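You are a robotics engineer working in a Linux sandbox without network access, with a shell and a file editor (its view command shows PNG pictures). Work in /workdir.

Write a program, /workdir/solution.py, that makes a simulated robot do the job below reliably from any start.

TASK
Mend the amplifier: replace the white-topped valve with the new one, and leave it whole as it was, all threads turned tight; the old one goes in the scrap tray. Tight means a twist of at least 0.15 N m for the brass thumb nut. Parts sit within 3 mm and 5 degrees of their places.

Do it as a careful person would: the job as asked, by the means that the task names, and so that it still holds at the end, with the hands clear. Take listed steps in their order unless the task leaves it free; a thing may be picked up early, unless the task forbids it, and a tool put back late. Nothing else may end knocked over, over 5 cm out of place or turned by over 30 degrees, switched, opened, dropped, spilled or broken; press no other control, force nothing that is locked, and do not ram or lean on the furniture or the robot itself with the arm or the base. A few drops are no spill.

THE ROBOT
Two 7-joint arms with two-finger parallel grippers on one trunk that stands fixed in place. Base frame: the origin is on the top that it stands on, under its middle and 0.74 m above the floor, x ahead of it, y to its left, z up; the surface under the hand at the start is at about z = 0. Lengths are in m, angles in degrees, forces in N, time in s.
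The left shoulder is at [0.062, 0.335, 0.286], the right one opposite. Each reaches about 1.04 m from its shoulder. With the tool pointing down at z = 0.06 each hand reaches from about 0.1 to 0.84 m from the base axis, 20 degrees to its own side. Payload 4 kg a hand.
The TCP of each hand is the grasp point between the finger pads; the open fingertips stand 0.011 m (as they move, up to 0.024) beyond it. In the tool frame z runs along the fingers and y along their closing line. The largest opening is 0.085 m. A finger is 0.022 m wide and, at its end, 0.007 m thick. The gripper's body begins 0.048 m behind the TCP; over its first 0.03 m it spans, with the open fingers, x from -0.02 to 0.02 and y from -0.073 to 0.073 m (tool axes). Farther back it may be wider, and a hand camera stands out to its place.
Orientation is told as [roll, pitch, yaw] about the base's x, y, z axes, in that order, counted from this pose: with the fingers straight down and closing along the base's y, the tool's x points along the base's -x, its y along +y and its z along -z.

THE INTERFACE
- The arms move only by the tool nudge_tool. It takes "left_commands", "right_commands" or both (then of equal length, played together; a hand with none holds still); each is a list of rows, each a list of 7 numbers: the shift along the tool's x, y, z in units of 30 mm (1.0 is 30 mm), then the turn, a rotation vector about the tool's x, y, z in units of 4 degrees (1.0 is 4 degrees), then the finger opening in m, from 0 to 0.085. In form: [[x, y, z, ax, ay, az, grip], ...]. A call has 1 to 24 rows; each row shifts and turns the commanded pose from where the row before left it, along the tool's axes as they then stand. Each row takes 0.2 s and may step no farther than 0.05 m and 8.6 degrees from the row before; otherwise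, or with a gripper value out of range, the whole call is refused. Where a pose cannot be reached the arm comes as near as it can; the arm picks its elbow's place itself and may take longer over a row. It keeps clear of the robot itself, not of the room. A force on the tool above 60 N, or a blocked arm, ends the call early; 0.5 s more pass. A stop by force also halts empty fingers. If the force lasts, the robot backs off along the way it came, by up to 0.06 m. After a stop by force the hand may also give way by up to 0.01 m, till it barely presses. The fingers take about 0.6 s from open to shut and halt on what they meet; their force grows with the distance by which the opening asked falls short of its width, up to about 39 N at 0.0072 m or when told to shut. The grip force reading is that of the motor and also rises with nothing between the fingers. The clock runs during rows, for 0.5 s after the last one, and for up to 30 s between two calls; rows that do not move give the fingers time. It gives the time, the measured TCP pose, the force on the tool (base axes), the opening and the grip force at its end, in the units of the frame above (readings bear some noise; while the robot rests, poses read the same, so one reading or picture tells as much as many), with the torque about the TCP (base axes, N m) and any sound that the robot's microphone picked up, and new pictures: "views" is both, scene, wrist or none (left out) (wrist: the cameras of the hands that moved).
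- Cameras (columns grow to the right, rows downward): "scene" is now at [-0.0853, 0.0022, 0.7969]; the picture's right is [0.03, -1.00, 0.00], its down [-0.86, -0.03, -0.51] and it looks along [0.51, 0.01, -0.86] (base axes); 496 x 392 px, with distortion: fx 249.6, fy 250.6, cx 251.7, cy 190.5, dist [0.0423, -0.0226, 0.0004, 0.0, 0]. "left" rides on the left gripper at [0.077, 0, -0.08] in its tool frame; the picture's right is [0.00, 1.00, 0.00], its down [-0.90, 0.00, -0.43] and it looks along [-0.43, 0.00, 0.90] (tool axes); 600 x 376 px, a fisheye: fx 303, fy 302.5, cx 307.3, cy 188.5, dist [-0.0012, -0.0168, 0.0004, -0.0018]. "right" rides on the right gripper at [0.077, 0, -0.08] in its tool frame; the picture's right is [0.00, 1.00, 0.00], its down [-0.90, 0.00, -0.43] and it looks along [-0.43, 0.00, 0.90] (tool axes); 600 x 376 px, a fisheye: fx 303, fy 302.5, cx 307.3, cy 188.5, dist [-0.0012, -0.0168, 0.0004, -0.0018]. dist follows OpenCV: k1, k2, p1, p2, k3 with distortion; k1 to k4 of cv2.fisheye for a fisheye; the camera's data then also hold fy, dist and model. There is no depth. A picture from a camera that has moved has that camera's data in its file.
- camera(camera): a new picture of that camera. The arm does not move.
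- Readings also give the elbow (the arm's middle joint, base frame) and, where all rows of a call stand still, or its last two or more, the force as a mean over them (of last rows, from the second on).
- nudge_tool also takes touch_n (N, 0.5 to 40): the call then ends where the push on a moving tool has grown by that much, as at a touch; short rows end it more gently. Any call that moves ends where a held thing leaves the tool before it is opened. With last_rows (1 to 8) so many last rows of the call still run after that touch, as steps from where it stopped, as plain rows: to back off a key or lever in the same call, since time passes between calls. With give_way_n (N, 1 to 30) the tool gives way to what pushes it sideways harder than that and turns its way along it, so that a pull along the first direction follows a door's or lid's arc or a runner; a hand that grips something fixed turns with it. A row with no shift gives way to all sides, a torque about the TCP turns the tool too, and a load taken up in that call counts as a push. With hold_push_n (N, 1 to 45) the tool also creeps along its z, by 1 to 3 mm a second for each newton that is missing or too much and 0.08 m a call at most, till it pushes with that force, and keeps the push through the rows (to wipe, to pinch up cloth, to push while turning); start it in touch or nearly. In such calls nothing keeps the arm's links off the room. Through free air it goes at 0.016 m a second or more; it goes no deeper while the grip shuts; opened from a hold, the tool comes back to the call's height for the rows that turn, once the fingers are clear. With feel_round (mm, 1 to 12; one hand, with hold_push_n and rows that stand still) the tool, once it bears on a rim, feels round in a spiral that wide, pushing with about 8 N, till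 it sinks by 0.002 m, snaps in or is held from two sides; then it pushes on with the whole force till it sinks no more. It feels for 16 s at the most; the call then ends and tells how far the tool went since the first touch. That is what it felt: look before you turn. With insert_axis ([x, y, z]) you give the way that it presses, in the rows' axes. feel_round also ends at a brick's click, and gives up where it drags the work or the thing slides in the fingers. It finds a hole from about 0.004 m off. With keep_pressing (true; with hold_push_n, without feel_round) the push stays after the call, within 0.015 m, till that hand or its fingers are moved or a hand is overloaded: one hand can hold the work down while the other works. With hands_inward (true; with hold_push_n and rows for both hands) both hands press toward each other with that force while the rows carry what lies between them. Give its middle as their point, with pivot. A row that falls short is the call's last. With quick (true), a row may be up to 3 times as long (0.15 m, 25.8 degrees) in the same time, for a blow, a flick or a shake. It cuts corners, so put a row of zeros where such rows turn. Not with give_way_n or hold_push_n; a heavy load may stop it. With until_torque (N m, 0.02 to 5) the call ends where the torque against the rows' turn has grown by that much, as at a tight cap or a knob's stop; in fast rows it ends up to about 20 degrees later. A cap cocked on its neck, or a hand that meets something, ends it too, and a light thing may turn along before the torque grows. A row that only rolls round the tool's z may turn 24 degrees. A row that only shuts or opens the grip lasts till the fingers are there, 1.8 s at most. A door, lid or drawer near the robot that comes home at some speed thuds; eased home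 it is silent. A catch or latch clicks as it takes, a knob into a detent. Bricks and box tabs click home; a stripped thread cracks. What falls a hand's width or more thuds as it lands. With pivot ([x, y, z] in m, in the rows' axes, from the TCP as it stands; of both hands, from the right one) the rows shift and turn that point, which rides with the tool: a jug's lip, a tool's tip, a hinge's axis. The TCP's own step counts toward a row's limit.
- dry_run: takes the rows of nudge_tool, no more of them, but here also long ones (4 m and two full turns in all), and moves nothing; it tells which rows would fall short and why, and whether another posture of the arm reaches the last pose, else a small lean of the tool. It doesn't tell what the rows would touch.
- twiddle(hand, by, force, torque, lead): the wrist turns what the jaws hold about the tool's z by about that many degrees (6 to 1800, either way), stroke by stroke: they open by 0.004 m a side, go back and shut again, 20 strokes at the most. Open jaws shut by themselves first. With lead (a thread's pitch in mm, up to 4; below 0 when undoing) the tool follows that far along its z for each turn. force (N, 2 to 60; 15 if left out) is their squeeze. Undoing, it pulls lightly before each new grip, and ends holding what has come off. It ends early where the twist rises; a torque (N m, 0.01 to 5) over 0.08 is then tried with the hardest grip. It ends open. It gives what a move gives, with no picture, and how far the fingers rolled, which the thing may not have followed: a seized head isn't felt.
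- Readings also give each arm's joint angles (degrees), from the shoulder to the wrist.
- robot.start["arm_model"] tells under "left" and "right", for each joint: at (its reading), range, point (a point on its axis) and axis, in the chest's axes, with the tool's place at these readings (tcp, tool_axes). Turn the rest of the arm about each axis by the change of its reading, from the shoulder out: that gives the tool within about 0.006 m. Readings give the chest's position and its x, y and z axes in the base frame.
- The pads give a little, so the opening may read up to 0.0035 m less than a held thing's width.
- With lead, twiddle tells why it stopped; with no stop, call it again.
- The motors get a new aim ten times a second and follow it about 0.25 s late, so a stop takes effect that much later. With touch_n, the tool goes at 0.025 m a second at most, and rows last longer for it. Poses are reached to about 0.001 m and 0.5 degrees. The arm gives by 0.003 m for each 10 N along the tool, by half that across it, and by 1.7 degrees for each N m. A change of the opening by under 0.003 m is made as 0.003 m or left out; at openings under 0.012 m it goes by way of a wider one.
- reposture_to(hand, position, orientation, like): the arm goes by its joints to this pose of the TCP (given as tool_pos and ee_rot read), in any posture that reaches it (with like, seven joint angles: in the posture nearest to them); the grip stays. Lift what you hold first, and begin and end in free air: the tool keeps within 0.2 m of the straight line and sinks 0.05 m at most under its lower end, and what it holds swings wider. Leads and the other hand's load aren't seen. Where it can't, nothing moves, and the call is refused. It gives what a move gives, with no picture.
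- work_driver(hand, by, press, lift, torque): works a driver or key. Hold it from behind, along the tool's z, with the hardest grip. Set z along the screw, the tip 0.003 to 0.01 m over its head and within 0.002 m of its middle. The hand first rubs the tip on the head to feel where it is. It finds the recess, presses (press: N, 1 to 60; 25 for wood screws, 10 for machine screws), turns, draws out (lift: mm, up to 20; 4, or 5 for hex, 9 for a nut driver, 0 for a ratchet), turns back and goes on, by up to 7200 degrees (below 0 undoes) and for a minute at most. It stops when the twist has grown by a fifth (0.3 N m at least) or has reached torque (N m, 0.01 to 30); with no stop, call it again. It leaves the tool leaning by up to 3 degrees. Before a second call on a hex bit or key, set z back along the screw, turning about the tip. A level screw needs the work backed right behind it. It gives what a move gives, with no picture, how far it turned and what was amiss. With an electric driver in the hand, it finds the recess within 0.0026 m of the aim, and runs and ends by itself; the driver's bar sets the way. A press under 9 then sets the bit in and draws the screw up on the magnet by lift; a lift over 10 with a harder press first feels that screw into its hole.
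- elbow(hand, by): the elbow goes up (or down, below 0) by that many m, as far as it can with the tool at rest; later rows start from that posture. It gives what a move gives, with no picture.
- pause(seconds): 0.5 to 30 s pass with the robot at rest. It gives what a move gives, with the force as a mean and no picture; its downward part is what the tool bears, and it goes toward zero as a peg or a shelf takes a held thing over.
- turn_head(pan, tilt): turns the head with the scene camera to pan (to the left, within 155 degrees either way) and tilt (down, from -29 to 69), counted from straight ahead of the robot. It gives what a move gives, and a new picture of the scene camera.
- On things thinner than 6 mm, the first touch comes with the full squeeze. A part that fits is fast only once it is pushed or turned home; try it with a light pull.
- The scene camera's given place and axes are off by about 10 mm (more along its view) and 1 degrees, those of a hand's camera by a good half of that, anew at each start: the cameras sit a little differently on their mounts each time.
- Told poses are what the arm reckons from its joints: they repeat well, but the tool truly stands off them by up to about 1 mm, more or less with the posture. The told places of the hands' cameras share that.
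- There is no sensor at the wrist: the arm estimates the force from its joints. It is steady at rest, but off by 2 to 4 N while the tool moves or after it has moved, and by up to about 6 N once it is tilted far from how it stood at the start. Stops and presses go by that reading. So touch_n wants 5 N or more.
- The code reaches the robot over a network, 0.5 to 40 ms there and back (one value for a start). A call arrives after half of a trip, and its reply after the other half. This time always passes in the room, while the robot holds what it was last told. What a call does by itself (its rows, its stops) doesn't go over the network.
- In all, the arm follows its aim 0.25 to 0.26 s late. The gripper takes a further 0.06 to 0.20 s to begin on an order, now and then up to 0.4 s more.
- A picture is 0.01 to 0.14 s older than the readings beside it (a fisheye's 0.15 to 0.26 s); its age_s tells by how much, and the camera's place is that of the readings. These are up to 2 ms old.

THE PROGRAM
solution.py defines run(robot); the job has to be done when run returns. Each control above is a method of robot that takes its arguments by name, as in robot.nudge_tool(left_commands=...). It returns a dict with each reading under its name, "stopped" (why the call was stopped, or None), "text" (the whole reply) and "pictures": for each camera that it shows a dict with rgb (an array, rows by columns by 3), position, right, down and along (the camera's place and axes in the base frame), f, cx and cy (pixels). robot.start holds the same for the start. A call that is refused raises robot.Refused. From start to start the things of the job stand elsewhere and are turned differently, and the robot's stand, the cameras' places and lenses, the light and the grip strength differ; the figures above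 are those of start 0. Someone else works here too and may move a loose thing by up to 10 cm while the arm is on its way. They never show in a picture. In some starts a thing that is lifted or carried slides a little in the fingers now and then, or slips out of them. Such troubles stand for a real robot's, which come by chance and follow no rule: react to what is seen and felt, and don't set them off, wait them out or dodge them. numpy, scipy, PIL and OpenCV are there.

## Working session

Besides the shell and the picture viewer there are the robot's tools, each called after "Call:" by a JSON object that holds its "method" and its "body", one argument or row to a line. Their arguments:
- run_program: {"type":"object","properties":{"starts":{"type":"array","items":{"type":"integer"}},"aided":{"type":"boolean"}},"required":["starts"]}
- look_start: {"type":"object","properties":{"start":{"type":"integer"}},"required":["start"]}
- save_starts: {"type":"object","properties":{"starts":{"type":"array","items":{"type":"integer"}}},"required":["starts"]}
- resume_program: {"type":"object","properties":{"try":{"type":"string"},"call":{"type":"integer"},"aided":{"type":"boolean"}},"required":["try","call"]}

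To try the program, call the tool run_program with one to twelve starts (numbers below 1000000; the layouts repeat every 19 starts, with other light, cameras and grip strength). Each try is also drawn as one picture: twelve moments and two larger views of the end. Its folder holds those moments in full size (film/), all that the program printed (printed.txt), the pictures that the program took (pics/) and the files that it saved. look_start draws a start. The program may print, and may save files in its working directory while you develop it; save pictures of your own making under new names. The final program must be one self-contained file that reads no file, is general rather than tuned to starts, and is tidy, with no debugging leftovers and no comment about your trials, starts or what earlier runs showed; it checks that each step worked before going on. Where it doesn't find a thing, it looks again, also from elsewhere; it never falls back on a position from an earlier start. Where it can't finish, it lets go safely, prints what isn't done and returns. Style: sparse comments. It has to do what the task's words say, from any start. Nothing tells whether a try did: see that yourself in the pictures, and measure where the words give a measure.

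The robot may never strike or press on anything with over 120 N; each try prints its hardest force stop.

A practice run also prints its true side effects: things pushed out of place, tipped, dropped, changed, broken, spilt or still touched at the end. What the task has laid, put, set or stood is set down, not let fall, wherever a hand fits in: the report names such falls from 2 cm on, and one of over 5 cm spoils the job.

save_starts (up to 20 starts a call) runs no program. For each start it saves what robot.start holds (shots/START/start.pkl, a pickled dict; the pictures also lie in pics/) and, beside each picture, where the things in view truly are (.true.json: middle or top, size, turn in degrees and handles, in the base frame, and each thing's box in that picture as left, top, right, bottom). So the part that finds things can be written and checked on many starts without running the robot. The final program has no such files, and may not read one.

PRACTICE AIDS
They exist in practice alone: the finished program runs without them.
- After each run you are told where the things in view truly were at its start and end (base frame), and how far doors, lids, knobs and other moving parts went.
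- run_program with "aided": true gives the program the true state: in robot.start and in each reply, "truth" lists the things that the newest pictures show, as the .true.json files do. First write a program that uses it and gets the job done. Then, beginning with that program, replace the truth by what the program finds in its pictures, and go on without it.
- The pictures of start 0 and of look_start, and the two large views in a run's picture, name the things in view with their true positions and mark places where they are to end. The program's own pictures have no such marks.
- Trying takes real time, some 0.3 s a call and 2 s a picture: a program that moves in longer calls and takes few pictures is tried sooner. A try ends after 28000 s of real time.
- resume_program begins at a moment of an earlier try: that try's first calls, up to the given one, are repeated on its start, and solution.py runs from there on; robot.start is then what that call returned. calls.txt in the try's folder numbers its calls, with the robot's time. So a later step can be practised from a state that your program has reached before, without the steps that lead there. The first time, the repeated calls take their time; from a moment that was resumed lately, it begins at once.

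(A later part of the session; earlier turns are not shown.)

```bash
cd /workdir && sed -n 1,430p dev/job.py
```

```text
# ---------------------------------------------------------------- the job

HAND = np.vstack([lattice(part, 0.015) for part in (
    PALM, box((-0.04, 0.04), (-0.04, 0.04), (-0.078, -0.35)), box((0.04, 0.1), (-0.025, 0.025), (-0.062, -0.2)))])
BASE_GRIP, GLASS_GRIP, GRIP_DEPTH = 0.024, 0.0664, 0.013
NUT_DEPTH, NUT_GRIP, CAGE_GRIP = 0.02, 0.0265, 0.0815
NUT_OPENING, CAGE_OPENING, VALVE_OPENING, PASSING_OPENING = 0.038, 0.068, 0.044, 0.056
STROKE, TIGHT = 264, 0.23
VALVE_MEETING, NUT_MEETING = np.array([0.33, 0.0, 0.25]), np.array([0.37, 0.0, 0.28])
ATTEMPTS = 6


@functools.lru_cache(None)
def hand_points(*gaps):
    return np.vstack([lattice(part, 0.006) for gap in gaps for part in finger_boxes(gap)] + [HAND])


def clearance(points, things):
    return min(thing.distance(points).min() for thing in things)


def base_grasp(valve):
    """The hand's pose on the base of a valve whose x axis points at the hand, the camera on the side of the pins."""
    R = axes(-valve.R[:, 0], -valve.R[:, 2])
    return valve.at([0, 0, BASE_GRIP]) - GRIP_DEPTH * R[:, 2], R


def laid_valve(middle, way):
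    return new_valve(middle - VALVE_MIDDLE * way, axes(way, UP))


def carrying_height(load):
    """High enough for the load to pass the stud, even while it is turned over."""
    return 0.255 if load.thing.R[2, 2] < -0.99 else 0.3


def by_top(load):
    return load.thing.R[2, 2] < -0.9


def by_base(load):
    return load.width == BASE_WIDTH and load.thing.R[0, 2] < 0


class Job:
    def __init__(self, robot):
        self.link = Link(robot)
        self.left, self.right = self.link.arms
        self.board = self.amp = self.socket = self.stand = None
        self.loose = {}
        self.nut_out = 0.0
        self.tried_socket = False

    def other(self, arm):
        return self.right if arm is self.left else self.left

    def use(self, arm):
        self.other(arm).park()
        return arm

    def scout(self):
        return self.use(self.right if self.left.parked and not self.right.parked else self.left)

    @property
    def holder(self):
        return next((arm for arm in self.link.arms if arm.load), None)

    def fixtures(self):
        """The robot's own posts, the block on the board and the leaflet behind it."""
        return self.link.posts + [
            Thing([], self.board.at([-0.064, -0.2, 0]), self.board.R, bulk=[box((-0.022, 0.022), (-0.022, 0.022), (0, 0.025))]),
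            Thing([], self.board.at([0.145, 0, 0]), self.board.R @ rot(Y, 25), bulk=[box((0, 0.02), (-0.26, 0.26), (0, 0.3))])]

    def supports(self):
        """The board, the amplifier and, unless it stands aside, the cage on it."""
        return [self.board, self.amp] + [self.seated_cage()] * ('cage' not in self.loose)

    def obstacles(self, but=None):
        return self.fixtures() + self.supports()[1:] + [thing for name, thing in self.loose.items() if name != but]

    # ---- looking

    def survey(self):
        picture = self.link.state['pictures'].get('scene')
        for pan in (0, 30, -30, None):
            self.board = picture and spot_board(View(picture, Camera()))
            if self.board or pan is None:
                break
            picture = self.link.call('turn_head', pan=pan, tilt=62)['pictures']['scene']
        require(self.board, 'the parts board was not found')
        for arm in self.link.arms:
            if not arm.parked:
                side = np.sign(arm.chain.shoulder[1])
                arm.move(np.array([min(arm.p[0], 0.3), side * max(side * arm.p[1], 0.15), 0.34]), within=0.02)
        views = self.calibrate(self.use(self.right)) + self.calibrate(self.use(self.left))
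        for name, end in itertools.product(('tray', 'new valve'), (0.24, -0.24)):
            place = self.board.at([-0.06, end, 0])
            found = name not in self.loose and self.spot(name, sorted(views, key=lambda view: apart(view.t, place))[:4], place)
            if found:
                self.loose[name] = found

    def calibrate(self, arm):
        """Finds how the hand's camera really sits by fitting the board, the chassis and the nut from all round."""
        arm.camera.mount = np.zeros(6)
        centre, views, poses = self.amp or self.board, [], []
        for wrist, y, z in ((0, 0, 0.28), (135, 0, 0.22), (45, 0.12, 0.26), (45, -0.12, 0.26), (-45, 0, 0.22),
                            (-135, -0.12, 0.26), (-135, 0.12, 0.26)):
            p = centre.at([0 if self.amp else -0.02, y, z])
            arm.cross(p, arm.upright(p, wrist), within=0.02)
            views.append(arm.picture())
            poses.append((arm.p, arm.R, arm.gap))
        fit(views, [self.board], (30, 20, 10, 5), arm.camera)
        balance(arm.camera, views, self.board)
        guesses = [spot_amplifier(view, centre.p, centre.yaw) for view in views]
        options = [guess for guess in guesses + [self.amp] if guess]
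        for option in options:
            fit(views, [option], (20, 12, 6, 3))
        self.amp = best_borne_out(views, options, centre.p, 0.15)
        require(self.amp, 'the amplifier was not found')
        fit(views, [self.board, self.amp], (10, 5), arm.camera)
        balance(arm.camera, views, self.board)
        nut = new_nut(self.amp.at([0, 0, CAGE_TOP]))
        support = fit(views, [self.board, self.amp, nut], camera=arm.camera)
        note('calibrate', list(support.values()), self.amp.p, self.amp.yaw, nut.p, arm.camera.mount)
        require(support[BOARD] > 120 and support[CHASSIS] > 120 and support[NUT] > 30, 'the camera could not be checked')
        for view, pose in zip(views, poses):
            view.hide_hand(*pose)
        return views

    def look_round(self, arm, place, z=0.21, wrists=(90, -90)):
        """Views of the place from above, by default from two opposite sides."""
        p = np.r_[place[:2], max(z, 0.245) if arm.load else z]
        out = (p - arm.chain.shoulder) * [1, 1, 0]
        p = self.link.away(p + unit(out) * (np.clip(np.linalg.norm(out), 0.27, 0.62) - np.linalg.norm(out)))
        views = []
        for wrist in sorted(wrists, reverse=bool(arm.q[6] > 0)):
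            arm.cross(p, arm.upright(p, wrist), p[2], within=0.02)
            views.append(arm.look())
        return views

    def sight_amplifier(self, arm):
        """Fits the amplifier anew, and follows it if it has been moved."""
        for _ in range(4):
            before = self.amp
            views = self.look_round(arm, before.p)
            guesses = [before, spot_amplifier(views[-1], before.p, before.yaw)]
            found = best_borne_out(views, fits_round(views, guesses, 0.006), before.middle, 0.15)
            self.amp = found or before
            if found and apart(found.p, before.p) < 0.015:
                fit(views, [found], (3, 2.5))
                note('amp', self.amp.p, self.amp.yaw, np.array([round(borne_out([view], self.amp), 2) for view in views]))
                return views
        raise Trouble('the amplifier was not found')

    def spot(self, name, views, near):
        """The loose thing as these views show it near that place, or None."""
        known = self.loose.get(name)
        if name == 'nut':
            others = self.fixtures() + [thing for other, thing in self.loose.items() if other != name]
            return spot_nut([view.without(others) for view in views], near, self.supports())
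        if name == 'cage':
            others = [thing.above(CHASSIS_TOP) if thing is self.amp else thing for thing in self.obstacles(name)]
            return spot_cage(views, near, known, others, self.board)
        views = [view.without(self.obstacles(name)) for view in views]
        if name == 'tray':
            guesses = [spot_tray(view, near) for view in views] + [known]
            return best_borne_out(views, fits_round(views, guesses, 0.01), near, 0.35)
        valve = spot_valve(views, near, self.board)
        if valve:
            note('top level', name, top_level(views, valve))
        return valve

    def search(self, arm, name):
        """Finds a loose thing from above, where it was last or else anywhere round the board."""
        known = self.loose.get(name)
        ring = ((-0.06, -0.2), (-0.06, 0.2), (-0.14, 0), (0.07, -0.2), (0.07, 0.2), (-0.02, -0.36), (-0.02, 0.36), (0, 0))
        places = [self.board.at([x, y, 0]) for x, y in ring]
        if known:
            places = sorted(places + [known.middle], key=lambda place: apart(place, known.middle))
        looks = (0.27, (135, 45, -45, -135)) if name == 'cage' else ()
        for place in places:
            for _ in range(3):
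                found = self.spot(name, self.look_round(arm, place, *looks), place)
                if found is None:
                    break
                self.loose[name] = found
                if apart(found.middle, place) < CLOSE:
                    note('found', name, found.middle, found.yaw, heading(found.R[:, 2]), known and np.r_[known.middle, known.yaw])
                    return found
                place = found.middle
        raise Trouble(f'the {name} was not found')

    def free_spot(self, arm, size, tool_z, ends):
        """The place on the bare board with most room for something of this size."""
        footprint = lattice(box((-size[0] / 2, size[0] / 2), (-size[1] / 2, size[1] / 2), (0,)), 0.012) @ self.board.R.T
        for end in ends:
            centre = self.board.at([0.05, end * 0.2, BOARD_TOP])
            grid, colours, shown = self.look_round(arm, centre + 0.025 * X, 0.24, (0,))[0].plan(centre, 0.2, 0.004)
            bare = cv2.medianBlur(((is_board(colours) > 0.5) & shown).astype(np.uint8), 5)
            room = cv2.distanceTransform(bare, cv2.DIST_L2, 3) * 0.004
            options = []
            for p in grid[20:-20:2, 20:-20:2].reshape(-1, 3):
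                cells = np.round((p + footprint - grid[0, 0]) / 0.004).astype(int)
                options.append((room[cells[:, 0], cells[:, 1]].min(), tuple(p)))
            for margin, p in sorted(options, reverse=True):
                p, at = np.array(p), np.r_[p[:2], tool_z]
                if margin > 0.008 and arm.ease(at, arm.rolled(at, DOWN, 0)) > 0 and self.amp.distance(at[None]) > 0.06:
                    return p
        raise Trouble('no room was found on the board')

    # ---- picking up and setting down

    def reach_for(self, arm, p, R, opening, clear, name, z=0.21):
        """Brings the open hand from that far back down onto its grasp, feeling its way."""
        arm.open(opening)
        arm.cross(p - clear * R[:, 2], R, z, within=0.001)
        require(not arm.feel(p, 0.005), f'the fingers met something beside the {name}')

    def best_pose(self, name, arms, options, onward=None):
        """Of the (cost, p, R, *gaps), the cheapest once tight room, a strained posture and the onward cost count too."""
        obstacles, least, best = self.obstacles(name), np.inf, None
        for cost, p, R, *gaps in sorted(options, key=lambda option: option[0]):
            if cost >= least:
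                break
            hand = p + hand_points(*gaps) @ R.T
            if (hand[:, 2] < floor_under(hand, self.board)).any():
                continue
            low = hand[:, 2] < p[2] + 0.025
            room = min(clearance(hand[low], obstacles) / 0.004, clearance(hand[~low], obstacles) / 0.012, 1)
            for arm in arms if room > 0 else ():
                ease = min(arm.ease(p, R), arm.ease(p - 0.04 * R[:, 2], R))
                total = cost + 5 * (1 - room) ** 2 + 2 * (1 - ease) + 0.3 * arm.parked if ease > 0 else np.inf
                if onward and total < least:
                    total += onward(arm, p, R, *gaps)
                if total < least:
                    least, best = total, (arm, p, R, *gaps)
        return best, least

    def pick_up(self, name, arm, p, R, width, opening):
        self.reach_for(self.use(arm), p, R, opening, 0.04, name)
        require(still_there(arm.look(), self.loose[name]), f'the {name} is not where it was')
        arm.take(name, self.loose[name], width)
        del self.loose[name]

    def touch_down(self, arm, p, R, z=0.21):
        arm.cross(p + 0.045 * UP, R, z)
        if not arm.feel(p + 0.006 * UP, 0.005):
            arm.feel(p - 0.015 * UP, 0.0015)
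        require(abs(arm.p[2] - p[2]) < 0.014, f'something is in the way of the {arm.load.name}')

    def set_down(self, arm, place, p, R, opening, z=0.21):
        self.touch_down(arm, p, R, z)
        place.p[:2] += (arm.p - p)[:2]
        self.loose[arm.load.name] = place
        arm.open(opening)
        arm.back_off(0.06)

    def lying_place(self, arm, middle, way):
        """How to lay the held valve there, whichever way round is easier on the arm and clearer of other things."""
        points, obstacles = hand_points(VALVE_OPENING), self.obstacles('tray')

        def merit(place):
            p, R = arm.placing(place)
            return min(arm.ease(p, R), clearance(p + points @ R.T, obstacles) / 0.01)

        place = max((laid_valve(middle, sign * way) for sign in (1, -1)), key=merit)
        note('lying place', merit(place), place.middle)
        require(arm.ease(*arm.placing(place)) > 0, f'the place for the {arm.load.name} is out of reach')
        return place

    def put_aside(self, arm, spot=None):
        """Sets what the hand holds down on the bare board."""
        name = arm.load.name
        if name == 'nut':
            spot = self.nut_spot(arm) if spot is None else spot
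            self.set_down(arm, new_nut(spot), *self.nut_release(arm, spot))
        elif name == 'cage':
            release = self.cage_release(arm, arm.load.thing, arm.R, arm.load.width)[0]
            require(release, 'no way was found to set the cage down')
            _, p, R, opening = release
            note('release', arm.side, p, R[:, 2], arm.load.thing.carried(p, R).R[2])
            self.set_down(arm, arm.load.thing.carried(p, R), p, R, opening, carrying_height(arm.load))
        else:
            arm = self.hold_level()
            spot = self.free_spot(arm, (0.06, 0.095), 0.04, (-1, 1))
            place = self.lying_place(arm, spot + BASE_WIDTH / 2 * UP, self.board.R[:, 1])
            self.set_down(arm, place, *arm.placing(place), BASE_WIDTH + 0.008, 0.24)

    # ---- the nut

    def nut_on_stud(self, views):
        nut = new_nut(self.amp.at([0, 0, CAGE_TOP + NUT_PITCH * self.nut_out]))
        nut.free = [0, 1, 2]
        fit(views, [nut])
        note('nut', nut.p, borne_out(views, nut), borne_out(views, new_nut(nut.p, NUT_FACE)))
        return nut if borne_out(views, new_nut(nut.p, NUT_FACE)) > 0.45 and apart(nut.p, self.amp.p) < 0.004 else None

    def stud_grasp(self, arm, roll):
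        p = self.amp.at([0, 0, CAGE_TOP + NUT_GRIP + NUT_PITCH * self.nut_out])
        return p, arm.rolled(p, DOWN, roll * arm.chain.roll_sign)

    def nut_grasp(self, nut):
        """By its rim and from straight above where there is room, else aslant or, if it is on edge, by its faces."""
        flat, options = nut.R[2, 2] > 0.7, []
        for yaw in range(0, 360, 15 if flat else 90):
            width, straight = NUT_HEIGHT if yaw % 180 and not flat else NUT_WIDTH, rot(UP, heading(nut.R[:, 2]) + yaw) @ DOWN
            base = 3 * (width == NUT_HEIGHT) + abs(self.left.chain.posture(nut.middle + NUT_DEPTH * UP, straight)[0][6]) / 300
            for pitch, shift, shy in itertools.product(range(-36, 37, 12), np.linspace(-0.006, 0.006, 7), (0, 0.003)):
                R = straight @ rot(Y, pitch)
                cost = base + abs(pitch) / 15 + 200 * abs(shift) + 400 * shy
                options.append((cost, nut.middle + R @ [shift, 0, -NUT_DEPTH - shy], R, width, width + NUT_OPENING - NUT_WIDTH))
        return self.best_pose('nut', self.link.arms, options)[0]

    def nut_release(self, arm, spot):
        """The hand's pose that lays the nut on the spot as flat as the grip allows."""
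        options = []
        for wrist, pitch in itertools.product(range(-120, 121, 30), range(-48, 49, 6)):
            R = arm.rolled(spot + NUT_GRIP * UP, DOWN, wrist) @ rot(Y, pitch)
            nut = arm.load.thing.carried(np.zeros(3), R)
            cost = np.degrees(np.arccos(min(abs(nut.R[2, 2]), 1))) / 10 + abs(pitch) / 100 + abs(wrist) / 300
            options.append((cost, spot - np.r_[nut.middle[:2], nut.at(NUT_BODY.vertices)[:, 2].min()], R, NUT_OPENING))
        release = self.best_pose('nut', [arm], options)[0]
        require(release, 'no way was found to set the nut down')
        return release[1:]

    def nut_spot(self, arm):
        return self.free_spot(arm, (0.05, 0.05), 0.035, (-1, 1))

    def take_nut(self):
        """Unscrews it, or picks it up where it lies, for which the cage may have to come off."""
        nut = self.nut_on_stud(self.sight_amplifier(self.use(self.left)))
        if nut:
            self.loose.pop('nut', None)
            return self.unscrew(self.left, nut)
        grasp = self.nut_grasp(self.search(self.left, 'nut'))
        if grasp is None and 'cage' not in self.loose:
            require(all(map(self.attempt, (self.remove_cage, self.remove_nut, self.refit_cage))), 'the nut is shut in')
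            grasp = self.nut_grasp(self.search(self.left, 'nut'))
        require(grasp, 'no way was found to take the nut')
        self.pick_up('nut', *grasp)

    def unscrew(self, arm, nut):
        self.amp.p[:2] = nut.p[:2]
        self.reach_for(arm, *self.stud_grasp(arm, STROKE / 2), NUT_OPENING, 0.035, 'nut')
        for _ in range(14):
            arm.arrive(*self.stud_grasp(arm, STROKE / 2), 0.0012)
            arm.take('nut', new_nut(arm.p - NUT_GRIP * UP), NUT_WIDTH)
            self.nut_out = min(self.nut_out + STROKE / 360, NUT_TURNS)
            if self.nut_out == NUT_TURNS:
                arm.line(arm.aim_p + 0.001 * UP)
            arm.spin(-STROKE, -NUT_PITCH * STROKE / 360)
            if self.nut_out == NUT_TURNS and self.lifts_off(arm):
                return
            arm.open(NUT_OPENING)
            arm.spin(STROKE)
        raise Trouble('the nut did not come off')

    def lifts_off(self, arm):
        """Pulls lightly at the nut, and takes it off the stud unless the thread holds it."""
        if arm.feel(arm.aim_p + 0.008 * UP, 0.001):
            return False
        arm.back_off(0.02, 0.006)
        return True

    def remove_nut(self):
        arm = self.use(self.holder or self.left)
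        spot = self.nut_spot(arm)
        if not arm.load:
            self.take_nut()
        self.put_aside(self.holder, spot if arm.load else None)

    def turn_over(self, giver):
        """Passes the nut to the other hand, which takes it from the opposite side."""
        taker, way = self.other(giver), -np.sign(giver.chain.shoulder[1]) * Y
        giver.cross(NUT_MEETING - NUT_DEPTH * way, axes(way, UP + X), 0.28, within=0.001)
        nut = giver.carried
        self.reach_for(taker, nut.middle + NUT_DEPTH * way, axes(-way, UP - X), NUT_OPENING, 0.06, 'nut')
        taker.take('nut', nut, NUT_WIDTH)
        giver.open(NUT_OPENING)
        giver.back_off(0.07)

    def start_nut(self, arm):
        """Tells whether the thread has taken the nut, which it does with only one of its faces down."""
        self.nut_out = NUT_TURNS
        self.sight_amplifier(arm)
        p, R = self.stud_grasp(arm, -STROKE / 2)
        arm.travel(p + 0.035 * UP, R)
        arm.move(p + 0.018 * UP, R, step=0.01, within=0.0006)
        arm.feel(p - 0.005 * UP, 0.0015, 6)
        if arm.p[2] > p[2] + 0.007:
            arm.wait(2, hold_push_n=6, feel_round=4)
        require(arm.p[2] < p[2] + 0.007, 'the nut does not go onto the stud')
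        arm.spin(STROKE, hold_push_n=4)
        if self.lifts_off(arm):
            return False
        self.nut_out -= STROKE / 360
        arm.open(NUT_OPENING)
        return True

    def tighten(self, arm):
        rose = False
        for _ in range(12):
            arm.travel(*self.stud_grasp(arm, 0), 0.0012)
            reply = self.link.call('twiddle', hand=arm.side, by=540, force=30, torque=TIGHT, lead=1000 * NUT_PITCH)
            arm.sync()
            arm.grip, rolled = arm.gap, abs(reply['fingers rolled'])
            self.nut_out = max(self.nut_out - rolled / 360, 0)
            rose, before = 'rose' in (reply['stopped'] or ''), rose
            if rose and before and rolled < 45:
                break
        else:
            raise Trouble('the nut did not come tight')
        note('nut out', self.nut_out)
        self.nut_out = 0.0
        arm.shut(NUT_WIDTH)
        arm.spin(20)
        arm.open(NUT_OPENING)
        arm.back_off(0.04)
        nut = self.nut_on_stud(self.sight_amplifier(arm))
        require(nut and nut.p[2] < CAGE_TOP + 0.0032, 'the nut is not down on the cage')

    def refit_nut(self):
        require('cage' not in self.loose, 'the cage is not on the amplifier')
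        for _ in range(6):
            if self.holder:
                self.put_aside(self.use(self.holder))
            self.take_nut()
            arm = self.holder
```

```bash
cd /workdir && sed -n 431,840p dev/job.py
```

```text
            if np.linalg.norm(arm.load.thing.p - NUT_GRIP * UP) < 0.0015:
                if self.start_nut(arm):
                    return self.tighten(arm)
                self.turn_over(arm)
        raise Trouble('the thread does not take the nut')

    # ---- the cage

    def across(self, arm):
        """The upright hand, in the amplifier's frame, that closes from front to back and is easier on the wrist."""
        p = self.amp.at([0, 0, CAGE_TOP])
        return min((rot(UP, yaw) @ DOWN for yaw in (90, -90)), key=lambda R: abs(arm.chain.posture(p, self.amp.R @ R)[0][6]))

    def seated_cage(self):
        return new_cage(self.amp.at([0, 0, CHASSIS_TOP]), self.amp.yaw)

    def top_grasp(self, cage):
        """The left hand's pose on the middle of the lid, or None unless the cage stands upright and free."""
        if cage.R[2, 2] < 0.9999 or clearance(cage.at(lattice(CAGE.vertices, 0.01)), self.obstacles('cage')) < -0.005:
            return None
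        turns = [cage.R @ rot(UP, yaw) @ DOWN for yaw in (90, -90)]
        options = [(angle_between(R, self.amp.R @ self.across(self.left)) / 100, cage.at(CAGE_GRIP * UP), R, CAGE_WIDTH, CAGE_OPENING)
                   for R in turns]
        return self.best_pose('cage', [self.left], options)[0]

    def cage_release(self, arm, held, turn, width):
        """How the hand, so turned, best sets the cage on its stand: upright if it can, or else on end, a quarter turn short."""
        options = []
        for rest in Rot.create_group('O').as_matrix():
            place = tumbled_cage(self.stand + np.abs(rest[2]) @ CAGE_HALF * UP, self.board.R @ rest)
            R = place.R @ held.R.T
            cost = (0 if rest[2, 2] > 0.5 else 5 if abs(rest[2, 1]) > 0.5 else 10) + 3 * abs(rest[0, 2])
            if R[2, 2] < -0.2 and abs(rest[0, 1]) < 0.5:
                options.append((cost + 2 * (1 + R[2, 2]) + angle_between(turn, R) / 100, place.p - R @ held.p, R, min(width + 0.018, WIDE)))
        return self.best_pose('cage', [arm], options)

    def righting_grasp(self, cage):
        """The grasp on an edge or a corner, across the cage's width or its height, that brings it nearest to upright."""
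        def onward(arm, p, R, width, _):
            return self.cage_release(arm, cage.relative(p, R), R, width)[1]

        options = []
        for closing, width, shy in ((X, CAGE_WIDTH, 0.0105), (UP, CAGE_HEIGHT, 0.003)):
            sides = [side for side in box(*[(-1, 0, 1)] * 3) if side @ closing == 0 and side @ side > closing[2]]
            for side, sign, angle in itertools.product(sides, (1, -1), range(0, 360, 15)):
                R = cage.R @ rot(closing, angle) @ axes(Y, sign * np.cross(closing, Y))
                p = cage.middle + cage.R @ (side * (CAGE_HALF - 0.009)) - shy * R[:, 2]
                if R[2, 2] < -0.4 and unit(cage.R @ side) @ R[:, 2] < -0.65:
                    options.append((2 * (1 + R[2, 2]) + abs(side[1]) + 2 * closing[2], p, R, width, WIDE))
        grasp, cost = self.best_pose('cage', self.link.arms, options, onward)
        note('righting', cost, grasp and (grasp[0].side, grasp[1], grasp[2][:, 2], grasp[3]))
        require(grasp, 'no way was found to take the cage')
        return grasp

    def stand_cage(self):
        """Sets the cage down anew till it stands upright and free; returns the grasp on its lid."""
        for _ in range(7):
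            if self.holder:
                self.put_aside(self.use(self.holder))
            cage = self.search(self.use(self.left), 'cage')
            grasp = self.top_grasp(cage)
            if grasp:
                return grasp
            arm, p, R, width, opening = self.righting_grasp(cage)
            self.reach_for(self.use(arm), p, R, opening, 0.06, 'cage', 0.27)
            arm.take('cage', cage, width)
            del self.loose['cage']
            studs = self.amp.at(np.vstack([lattice(part, 0.01) for part in self.amp.above(CHASSIS_TOP).bulk]))
            arm.move(p + 0.09 * (cage.R[:, 2] if cage.R[2, 2] > 0.3 and clearance(studs, [cage]) < -0.008 else UP), step=0.008, within=0.02)
        raise Trouble('the cage could not be stood upright')

    def remove_cage(self):
        if 'cage' not in self.loose and not self.holder:
            arm = self.use(self.left)
            self.stand = self.free_spot(arm, (CAGE_WIDTH, CAGE_LENGTH), 0.09, (1, -1))
            views, cage = self.sight_amplifier(arm), self.seated_cage()
            require(is_seated(views, cage), 'the cage was not found on the amplifier')
            self.reach_for(arm, cage.at(CAGE_GRIP * UP), self.amp.R @ self.across(arm), CAGE_OPENING, 0.05, 'cage')
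            arm.take('cage', cage, CAGE_WIDTH)
            arm.back_off(0.02, 0.005)
            arm.back_off(0.09, 0.012)
        self.stand_cage()

    def refit_cage(self):
        grasp, arm = self.stand_cage(), self.left
        self.sight_amplifier(arm)
        for socket in (self.socket, -self.socket):
            if self.link.unseated > 0:
                self.press_home(arm, socket)
        self.pick_up('cage', *grasp)
        arm.back_off(0.02, 0.005)
        arm.back_off(0.09, 0.012)
        p, R = self.amp.at([0, 0, CHASSIS_TOP + CAGE_GRIP]), self.amp.R @ self.across(arm)
        arm.cross(p + 0.11 * UP, R, 0.255, within=0.001)
        view = arm.look()
        note('amp still', borne_out([view], self.amp))
        require(borne_out([view], self.amp) > 0.1, 'the amplifier is not where it was')
        require(not arm.feel(p + 0.025 * UP, 0.005), 'the cage does not go over the valves')
        arm.arrive(p + 0.025 * UP, R, 0.0006)
        arm.feel(p - 0.006 * UP)
        if arm.p[2] > p[2] + 0.003:
            arm.wait(2, hold_push_n=10, feel_round=4)
            arm.feel(np.r_[arm.p[:2], p[2] - 0.006])
        require(arm.p[2] < p[2] + 0.01, 'the cage does not sit down')
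        self.loose['cage'] = arm.carried
        arm.open(CAGE_OPENING)
        arm.back_off(0.06)
        require(is_seated(self.sight_amplifier(arm), self.seated_cage()), 'the cage is not in its place')
        del self.loose['cage']

    # ---- passing a valve between the hands

    def meeting(self, top):
        """The valve where the hands pass it, its x axis toward the hand that has its base."""
        toward_top = np.sign(top.chain.shoulder[1]) * Y
        R = axes(UP + 0.36 * toward_top, -toward_top)
        return new_valve(VALVE_MEETING - BASE_GRIP * R[:, 2], R)

    def glass_grasp(self, top, wrist):
        valve = self.meeting(top)
        p = valve.at([0, 0, GLASS_GRIP])
        return p, top.rolled(p, axes(-valve.R[:, 2], X), wrist)

    def inspect(self, top):
        """Shows the valve in the top hand to the other hand's camera from four sides; tells if its key was seen."""
        viewer, held = self.other(top), top.load.thing
        side = 1 if top.q[6] > 0 else -1
        top.cross(*self.glass_grasp(top, 135 * side), 0.26)
        p, R = base_grasp(self.meeting(top))
        viewer.open(PASSING_OPENING)
        viewer.cross(p - 0.05 * R[:, 2], R, min(0.26, viewer.aim_p[2]))
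        camera, views = Camera(viewer.camera.gain, np.repeat([0.0007, 0.004], 3)), []
        for wrist in side * np.array([135, 45, -45, -135]):
            if views:
                top.travel(*self.glass_grasp(top, wrist))
            views.append(viewer.look().seen_from(top.p, top.R, camera))
        held.solids, held.free = [RAISED_BASE, SPIGOT], [0, 1, 2, 3, 4]
        support = fit(views, [held], (20, 12, 6, 3, 2.5), camera)
        key = line_angle(views, held, KEY_STRIPE, 45)
        note('held', held.p, held.R[:, 2], held.yaw, key, list(support.values()), top.carried.middle)
        require(support[RAISED_BASE] > 60, 'the valve in the hand was not seen well')
        if key is not None:
            held.R = held.R @ rot(UP, key)
        return key is not None

    def pass_down(self, top):
        receiver, valve = self.other(top), top.carried
        valve = new_valve(valve.p, axes(valve.R[:, 2], self.meeting(top).R[:, 0]))
        p, R = base_grasp(valve)
        receiver.move(p - 0.04 * R[:, 2], R, within=0.001)
        require(not receiver.feel(p, 0.005), 'the hands met')
        receiver.take(top.load.name, valve, BASE_WIDTH)
        top.open(PASSING_OPENING)
        top.back_off(0.015)

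    def pass_up(self, giver, turn):
        """The top hand takes the valve by its glass, with its x axis as near to turn's as the valve allows."""
        top, valve = self.other(giver), giver.carried
        p, R = valve.at([0, 0, GLASS_GRIP]), axes(-valve.R[:, 2], turn[:, 0])
        top.travel(p + (top.aim_p - p) @ R[:, 2] * R[:, 2], R, 0.001)
        require(not top.feel(p, 0.005), 'the hands met')
        top.take(giver.load.name, valve, GLASS_WIDTH)
        giver.open(PASSING_OPENING)
        giver.back_off(0.05)

    def hold_level(self):
        """Passes a valve that hangs by its top to the other hand; returns the hand that holds it from the side."""
        top = self.holder
        if by_top(top.load):
            self.inspect(top)
            self.pass_down(top)
            top.back_off(0.045)
        return self.use(self.holder)

    def lying_grasp(self, name, valve, arms):
        """The best way for one of the arms to take the lying valve: by its base, ready to be passed on, or else anyhow."""
        options = []
        for base, along, way in ((0, BASE_GRIP, -1), (4, BASE_GRIP, 1), (4.5, 0.053, -1), (4.5, 0.053, 1)):
            straight = axes(-axes(valve.R[:, 2], UP)[:, 0], way * valve.R[:, 2])
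            width, pitches = BASE_WIDTH if along == BASE_GRIP else GLASS_WIDTH, range(-30, 31 if base else 19, 6)
            for roll, pitch, depth in itertools.product(range(-30, 31, 6), pitches, (0.013, 0.016, 0.019)):
                R = straight @ rot(X, roll) @ rot(Y, pitch)
                cost = base + (abs(roll) + 0.7 * abs(pitch)) / 30 + 100 * (depth - GRIP_DEPTH)
                options.append((cost, valve.at(along * UP) - depth * R[:, 2], R, width, VALVE_OPENING))
        grasp = self.best_pose(name, arms, options)[0]
        require(grasp, f'no way was found to take the {name}')
        return grasp[:4]

    def take_lying_valve(self, name):
        valve = self.search(self.scout(), name)
        arm, p, R, _ = self.lying_grasp(name, valve, self.link.arms)
        self.use(arm).open(VALVE_OPENING)
        arm.cross(p - 0.07 * R[:, 2], arm.leaned(p - 0.07 * R[:, 2], R), within=0.01)
        before, valve = valve, self.spot(name, [arm.look()], valve.middle)
        require(valve, f'the {name} is not where it was')
        self.loose[name] = valve
        note('valve', valve.middle, heading(valve.R[:, 2]))
        require(apart(valve.p, before.p) < 0.03, f'the {name} is not where it was')
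        arm, p, R, width = self.lying_grasp(name, valve, [arm])
        require(angle_between(R, arm.R) < 60, f'the {name} is not as it was')
        arm.move(p - 0.04 * R[:, 2], R, within=0.001)
        require(not arm.feel(p, 0.004), f'the fingers met something beside the {name}')
        arm.take(name, new_valve(valve.p, axes(valve.R[:, 2], -R[:, 2])), width)
        del self.loose[name]
        arm.back_off(0.04, 0.012)

    # ---- the valves

    def seat(self, socket):
        return new_valve(self.amp.at(socket + VALVE_SEAT * UP), self.amp.R @ rot(UP, 180))

    def stands(self, views, socket):
        """Whether a valve stands in the socket: it then hides the red chassis behind it."""
        behind = see_through(views, self.seat(socket).at(lathe((0.06, 0.008), (0.07, 0.008))))
        note('red behind', behind)
        return behind < 0.3

    def take_valve(self, name, views):
        """Draws it from the socket if the left hand's views show it there, or else picks it up where it lies."""
        if not views or not self.stands(views, self.socket):
            return self.take_lying_valve(name)
        arm, valve = self.left, self.seat(self.socket)
        self.reach_for(arm, valve.at([0, 0, GLASS_GRIP]), self.amp.R @ self.across(arm), VALVE_OPENING, 0.07, name)
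        arm.take(name, valve, GLASS_WIDTH)
        self.loose.pop(name, None)
        arm.back_off(0.02, 0.003)
        arm.back_off(0.11)

    def take_old_valve(self):
        views = self.sight_amplifier(self.use(self.left))
        if self.socket is None:
            sockets = sorted((side * SOCKET_SPACING / 2 * Y for side in (1, -1)), key=lambda s: top_level(views, self.seat(s)))
            plain, white = (top_level(views, self.seat(socket)) for socket in sockets)
            note('domes', plain, white, sockets[1])
            require(white > 1.5 * plain, 'neither valve has a white top')
            self.socket = sockets[1]
        self.take_valve('old valve', views)

    def scrap_old_valve(self):
        if 'old valve' in self.loose:
            arm = self.scout()
            tray = self.search(arm, 'tray')
            if holds_valve(arm.look(), tray):
                del self.loose['old valve']
                return
        if not self.holder:
            self.take_old_valve()
        arm = self.hold_level()
        tray = self.search(arm, 'tray')
        place = self.lying_place(arm, tray.at([0, 0, TRAY_FLOOR + BASE_WIDTH / 2]), tray.R[:, 1])
        self.touch_down(arm, *arm.placing(place), 0.24)
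        require(still_there(arm.look(), tray, 0.012), 'the tray is not where it was')
        self.loose['old valve'] = arm.carried
        arm.open(BASE_WIDTH + 0.008)
        arm.back_off(0.08)
        require(holds_valve(arm.look(), tray), 'the old valve does not lie in the tray')
        del self.loose['old valve']

    def present(self, giver):
        top = self.other(giver)
        giver.cross(*giver.placing(self.meeting(top)), 0.24)
        p, R = self.glass_grasp(top, 135)
        top.open(PASSING_OPENING)
        top.cross(p - 0.05 * R[:, 2], R, 0.3)
        self.pass_up(giver, R)

    def line_up_key(self, top):
        """Takes the valve anew till its key will face the socket's with the fingers clear of the stud."""
        wanted = heading(self.across(top).T @ -X)
        for _ in range(5):
            off = wrap(top.load.thing.yaw - wanted) if self.inspect(top) else 50
            note('off', off)
            if abs(off) < 25:
                self.other(top).back_off(0.07, 0.03)
                return
            p, R = self.glass_grasp(top, -off / 2 * top.chain.roll_sign)
            top.travel(p, R)
            self.pass_down(top)
            self.pass_up(self.other(top), R @ rot(UP, off))
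        raise Trouble('the key of the new valve could not be lined up')

    def insert(self, arm):
        self.sight_amplifier(arm)
        p, R = arm.placing(self.seat(self.socket))
        arm.cross(p + 0.115 * UP, R, within=0.001)
        self.tried_socket = True
        require(not arm.feel(p + 0.025 * UP, 0.005), 'the new valve met something above the socket')
        arm.arrive(p + 0.025 * UP, R, 0.0006)
        unseated = self.link.unseated
        arm.feel(p - 0.004 * UP, 0.0015, 6)
        if arm.p[2] > p[2] + 0.0085:
            arm.wait(2, hold_push_n=8, feel_round=4)
        require(arm.p[2] < p[2] + 0.0085, 'the pins do not go into the socket')
        for force in (25, 32):
            if self.link.unseated >= unseated or force == 25:
                arm.wait(10, hold_push_n=force)
        require(self.link.unseated < unseated, 'the new valve does not snap home')
        arm.open(VALVE_OPENING)
        arm.back_off(0.07)

    def key_error(self, arm):
        """By how much the seated valve's stripe misses the mark of its socket, as seen from the front."""
        valve = self.seat(self.socket)
        p = valve.at([0.06, 0, 0.17 - VALVE_SEAT])
        arm.cross(p, arm.leaned(p, self.amp.R @ DOWN), 0.2, within=0.01)
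        views = [arm.look()]
        stripe, mark = line_angle(views, valve, KEY_STRIPE, 25), line_angle(views, valve, SOCKET_MARK, 25)
        note('key error', stripe, mark)
        require(stripe is not None and abs(stripe) < 25, 'the stripe of the new valve is not at the front')
        return stripe - (1.18 * mark if mark is not None and abs(mark) < 10 else 0)

    def press_home(self, arm, socket, turn=0.0):
        p, R = self.seat(socket).at([0, 0, GLASS_GRIP]), self.amp.R @ self.across(arm)
        self.reach_for(arm, p, rot(UP, turn / 2) @ R, VALVE_OPENING, 0.05, 'valve')
        arm.shut(GLASS_WIDTH)
        arm.line(p, rot(UP, -turn / 2) @ R)
        arm.wait(8, hold_push_n=22)
        arm.open(VALVE_OPENING)
        arm.back_off(0.07)

    def square_new_valve(self):
        """The socket leaves the key some play: the valve is turned within it till the marks are in line."""
        arm = self.scout()
        for _ in range(3):
            error = self.key_error(arm)
            if abs(error) < 2.5:
                return
            self.press_home(arm, self.socket, error)
        raise Trouble('the new valve does not stay in line with its mark')

    def fit_new_valve(self):
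        if not self.holder:
            self.take_valve('new valve', self.tried_socket and self.sight_amplifier(self.use(self.left)))
        if not by_top(self.holder.load) and not by_base(self.holder.load):
            self.put_aside(self.holder)
            self.take_lying_valve('new valve')
        if by_base(self.holder.load):
            self.present(self.holder)
        require(by_top(self.holder.load), 'the new valve could not be taken by its base')
        self.line_up_key(self.holder)
        self.insert(self.use(self.holder))

    # ---- getting out of trouble

    def recover(self):
        """Frees both hands from whatever they are at, keeping hold of what comes along."""
        for arm in self.link.arms:
            arm.sync()
            if arm.load and not arm.holding:
                self.loose[arm.load.name], arm.load = arm.carried, None
        for arm in sorted(self.link.arms, key=lambda arm: arm.holding):
            if arm.parked or arm.holding and not arm.feel(arm.aim_p - 0.03 * arm.aim_R[:, 2], 0.003, 12):
                continue
            if arm.grip == 0 and arm.gap > 0.005:
                arm.open(min(arm.gap + 0.012, WIDE))
            arm.line(arm.aim_p - 0.05 * arm.aim_R[:, 2], step=0.015)
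            arm.open(max(arm.grip, VALVE_OPENING))

    def attempt(self, step):
        for tried in range(ATTEMPTS):
            try:
                if tried:
                    self.recover()
                step()
                return True
            except Trouble as trouble:
                print(f'{step.__name__}: {trouble}')
                note('TROUBLE', trouble)
        return False

    def let_go(self):
        self.recover()
        if self.holder:
            self.put_aside(self.holder)
        for arm in self.link.arms:
            arm.park()

    def lower_and_let_go(self):
        self.recover()
        arm = self.holder
        if arm:
            arm.feel(np.r_[arm.p[:2], 0], 0.005)
            arm.open(arm.gap + 0.012)
            arm.back_off(0.06)

    def withdraw(self):
        self.scout().rise(0.3)


def run(robot):
    job = Job(robot)
    steps = [job.survey, job.remove_nut, job.remove_cage, job.scrap_old_valve, job.fit_new_valve, job.square_new_valve,
             job.refit_cage, job.refit_nut, job.withdraw]
    while steps and job.attempt(steps[0]):
        steps.pop(0)
    if steps:
        if not job.attempt(job.let_go):
            job.attempt(job.lower_and_let_go)
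        print('Not done:', ', '.join(step.__name__.replace('_', ' ') for step in steps))
    else:
        print('Done.')
```

```bash
cd /workdir && sed -n 355,385p dev/see.py; cat dev/wrap.py; cat dev/build.sh dev/mk.sh; cat dev/e19.py dev/e20.py; cat /tmp/ed.py
```

```text
    for reach in reaches:
        marks = [(v, t, s, *edges(v, t, s, reach)) for v in views for t in things for s in t.solids]
        poses, mount = [(t.p, t.R) for t in things], camera and camera.mount
        n = sum(len(mark[3]) for mark in marks)
        miss, step = misses(np.zeros(count)), np.zeros(count)
        slopes = np.column_stack([(misses(0.01 * e) - miss) / 0.01 for e in np.eye(count)])
        weight = np.full(len(miss), 0.2)
        for width in np.geomspace(reach, reach / 5, 8):
            weight[:n] = 1 / (1 + ((miss + slopes @ step)[:n] / width) ** 2)
            weighed = slopes.T * weight
            step = -np.linalg.solve(weighed @ slopes + 0.05 * np.eye(count), weighed @ miss)
        near = iter(np.abs(misses(step)) < 1)
    support = {s: 0 for t in things for s in t.solids}
    for _, _, solid, local, _, _ in marks:
        support[solid] += sum(int(next(near)) for _ in local)
    return support


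def borne_out(views, thing):
    """The share of the thing's outline, as far as it is in view, that lies on edges of the pictures."""
    found = shown = 0
    for view in views:
        outline = np.vstack([solid.outline((view.t - thing.p) @ thing.R)[0] for solid in thing.solids])
        shown += max(view.shows(view.project(thing.at(outline))).sum(), len(outline) / 3)
        found += sum(len(edges(view, thing, solid, 1.5)[0]) for solid in thing.solids)
    return found / shown


def best_borne_out(views, options, near, least):
    """The likeliest of the options, or None; less is asked of one far from where the cameras looked."""
    best = max(options, key=lambda thing: borne_out(views, thing), default=None)


# ======== dev wrapper
import pickle as _pk, sys as _sys, os as _os, time as _time, traceback as _tb
np.set_printoptions(precision=4, suppress=True, linewidth=200)
_log = open('log.txt', 'w', buffering=1)
def note(*a): print(*a, file=_log)
_F = lambda v, k=1, d=1: '[' + ','.join(f'{x * k:.{d}f}' for x in v) + ']'
class _Rec:
    def __init__(s, robot, replay=None, upto=0):
        s.robot, s.Refused, s.n, s.seen = robot, robot.Refused, 0, {}
        s.tape = []
        if replay:
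            with open(replay, 'rb') as f:
                try:
                    while len(s.tape) <= upto: s.tape.append(_pk.load(f))
                except EOFError: pass
        s.start = s.tape[0] if s.tape else robot.start
        s.out = open('tape.pkl', 'wb'); _pk.dump(s.start, s.out)
        s.truth(s.start)
    def truth(s, r):
        for t in r.get('truth') or []:
            if 'centre' not in t or 'leaflet' in t['name']: continue
            name = t['name']
            if name == 'valve' and 'good' in s.seen and np.linalg.norm(np.subtract(t['centre'], s.seen['good'][0])) < 0.012: name = 'good'
            elif name == 'valve' and 'good' not in s.seen and t['centre'][2] > 0.08: name = 'good'
            v = (t['centre'], t['yaw'], t['tilt'])
            if s.seen.get(name) != v: note('        T', name, _F(v[0], 1000, 0), v[1], v[2])
            s.seen[name] = v
    def __getattr__(s, name):
        def call(**kw):
            if name != 'dry_run': s.n += 1
            if s.n < len(s.tape) and name != 'dry_run':
                old, _, r = s.tape[s.n]
                if old != name: raise SystemExit(f'replay: call {s.n} is {name}, tape has {old}')
            else:
                r = getattr(s.robot, name)(**kw)
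            if name == 'dry_run': return r
            _pk.dump((name, kw, r), s.out); s.out.flush()
            side = kw.get('hand') or kw.get('camera') or ('left' if 'left_commands' in kw else 'right')
            f = _sys._getframe(1); path = []
            while f:
                if f.f_code.co_name not in ('call', 'follow', 'line', 'run', '_run', '<module>', '<lambda>', 'attempt') and f.f_code.co_filename == call.__code__.co_filename: path.append(f.f_code.co_name)
                f = f.f_back
            opts = {k: (_F(v, 1, 0) if k == 'like' else v) for k, v in kw.items() if 'commands' not in k and k not in ('hand', 'camera', 'position', 'orientation')}
            rows = len(kw.get(side + '_commands', []))
            line = f'{s.n} {r.get("clock", "")} {".".join(path[::-1][-4:])} {side[0].upper()}{rows or ""} {opts or ""}'
            if name != 'camera' and side + '_tool_pos' in r:
                g = lambda k: r[side + '_' + k]
                extra = [x for x in r['text'].split('\n') if not x.startswith(('left_', 'right_', 'chest', 'head', 'clock', 'hardest')) and 'joints allow' not in x]
                line += f' {_F(g("tool_pos"), 1000)} {_F(g("ee_rot"))} F{_F(g("ft_force"))} g{g("finger_gap") * 1000:.1f} q{_F(g("joint angles"), 1, 0)} ' + ' | '.join(extra)
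            note(line); s.truth(r)
            return r
        return call
_run = run
def run(robot):
    rec = _Rec(robot, *globals().get('REPLAY', ()))
    try: globals().get('experiment', _run)(rec)
    except Exception:
        note(_tb.format_exc()); print(_tb.format_exc()[-300:])
    note('cpu', _time.process_time())
def restored(robot, name):
    d = _pk.load(open(f'/workdir/dev/snaps/{name}.pkl', 'rb')); job = Job(robot)
    def thing(kind, pose):
        t = {'nut': lambda: new_nut(pose[0]), 'cage': lambda: new_cage(pose[0], 0), 'tray': lambda: new_tray(pose[0], 0), 'board': lambda: new_board(pose[0], 0),
             'amp': lambda: new_amplifier(pose[0], 0)}.get(kind, lambda: new_valve(*pose))()
        t.p, t.R = pose[0].copy(), pose[1].copy()
        return t
    job.board, job.amp = thing('board', d['board']), thing('amp', d['amp'])
    job.__dict__.update(d['plain']); job.loose = {k: thing(k, v) for k, v in d['loose'].items()}
    for arm, (mount, gain, load) in zip(job.link.arms, d['arms']):
        arm.camera.mount, arm.camera.gain, arm.grip = mount, gain, 0.0 if load else round(arm.gap, 3)
        arm.load = load and Load(load[0], thing(load[0], load[1]), load[2])
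    return job
def next_case():
    q = open('/workdir/dev/cases.txt').read().split('\n'); open('/workdir/dev/cases.txt', 'w').write('\n'.join(q[1:]))
    print('case', q[0]); return eval(q[0])
#!/bin/bash
# builds the logged program and keeps a copy under the next run's number
cd /workdir; dev/mk.sh dev/see.py dev/arm.py dev/job.py "$@" dev/wrap.py
n=$(ls runs | sed 's/_.*//' | sort -n | tail -1); n=$(printf %03d $((10#$n+1)))
cp solution.py dev/hist/$n.py; python -m pyflakes solution.py 2>/dev/null; python -c "compile(open('solution.py').read(),'s','exec')" && echo built $n
#!/bin/bash
cd /workdir; cat "$@" > solution.py

def experiment(robot):
    back, k, lead = next_case()
    job = restored(robot, '052_start110_130'); arm = job.left; arm.load = None; arm.grip = 0.0
    a, b = arm.aim_p, np.array([0.3766, 0.2399, 0.255])
    if back:
        arm.line(b); a, b = b, a
    arm.line(a + (b - a) * lead / 6)
    d = arm.aim_R.T @ (b - a) / 6 / 0.03
    job.link.call('nudge_tool', left_commands=[[*d, 0, 0, 0, 0.0 if i < k else 0.06] for i in range(min(k + 2, 6))]); arm.sync(); arm.grip = 0.044
    arm.line(np.r_[arm.aim_p[:2], 0.3])
    r = job.link.call('pause', seconds=3); r2 = job.link.call('camera', camera='left'); r = job.link.call('camera', camera='scene')
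    t = [t for t in r['truth'] + r2['truth'] if 'cage' in t['name']]
    print('cage', (np.array(t[0]['centre']) - job.amp.p).round(3), t[0]['yaw'], t[0]['tilt'])
    job.look_round(arm, np.array(t[0]['centre']), 0.27, (135, 45, -45, -135))

def experiment(robot):
    job = restored(robot, next_case()); arm = job.left; job.socket = -0.034 * Y
    job.stand = job.amp.at([0.107, 0.2, 0.009]); job.loose['cage'] = arm.carried if arm.load else new_cage(job.amp.at([0, 0, 0.17]), 0); arm.load = None
    arm.grip = 0.0 if arm.gap < 0.01 else arm.grip
    job.recover()
    print(job.attempt(job.remove_cage) and job.attempt(job.refit_cage))
import re
def edit(path, pairs):
    s=open(path).read()
    for a,b in pairs:
        assert s.count(a)==1, (s.count(a), a[:80])
        s=s.replace(a,b)
    open(path,'w').write(s)
def between(path, a, b):
    s=open(path).read(); i=s.index(a); j=s.index(b,i+1)
    return s[i:j]
```

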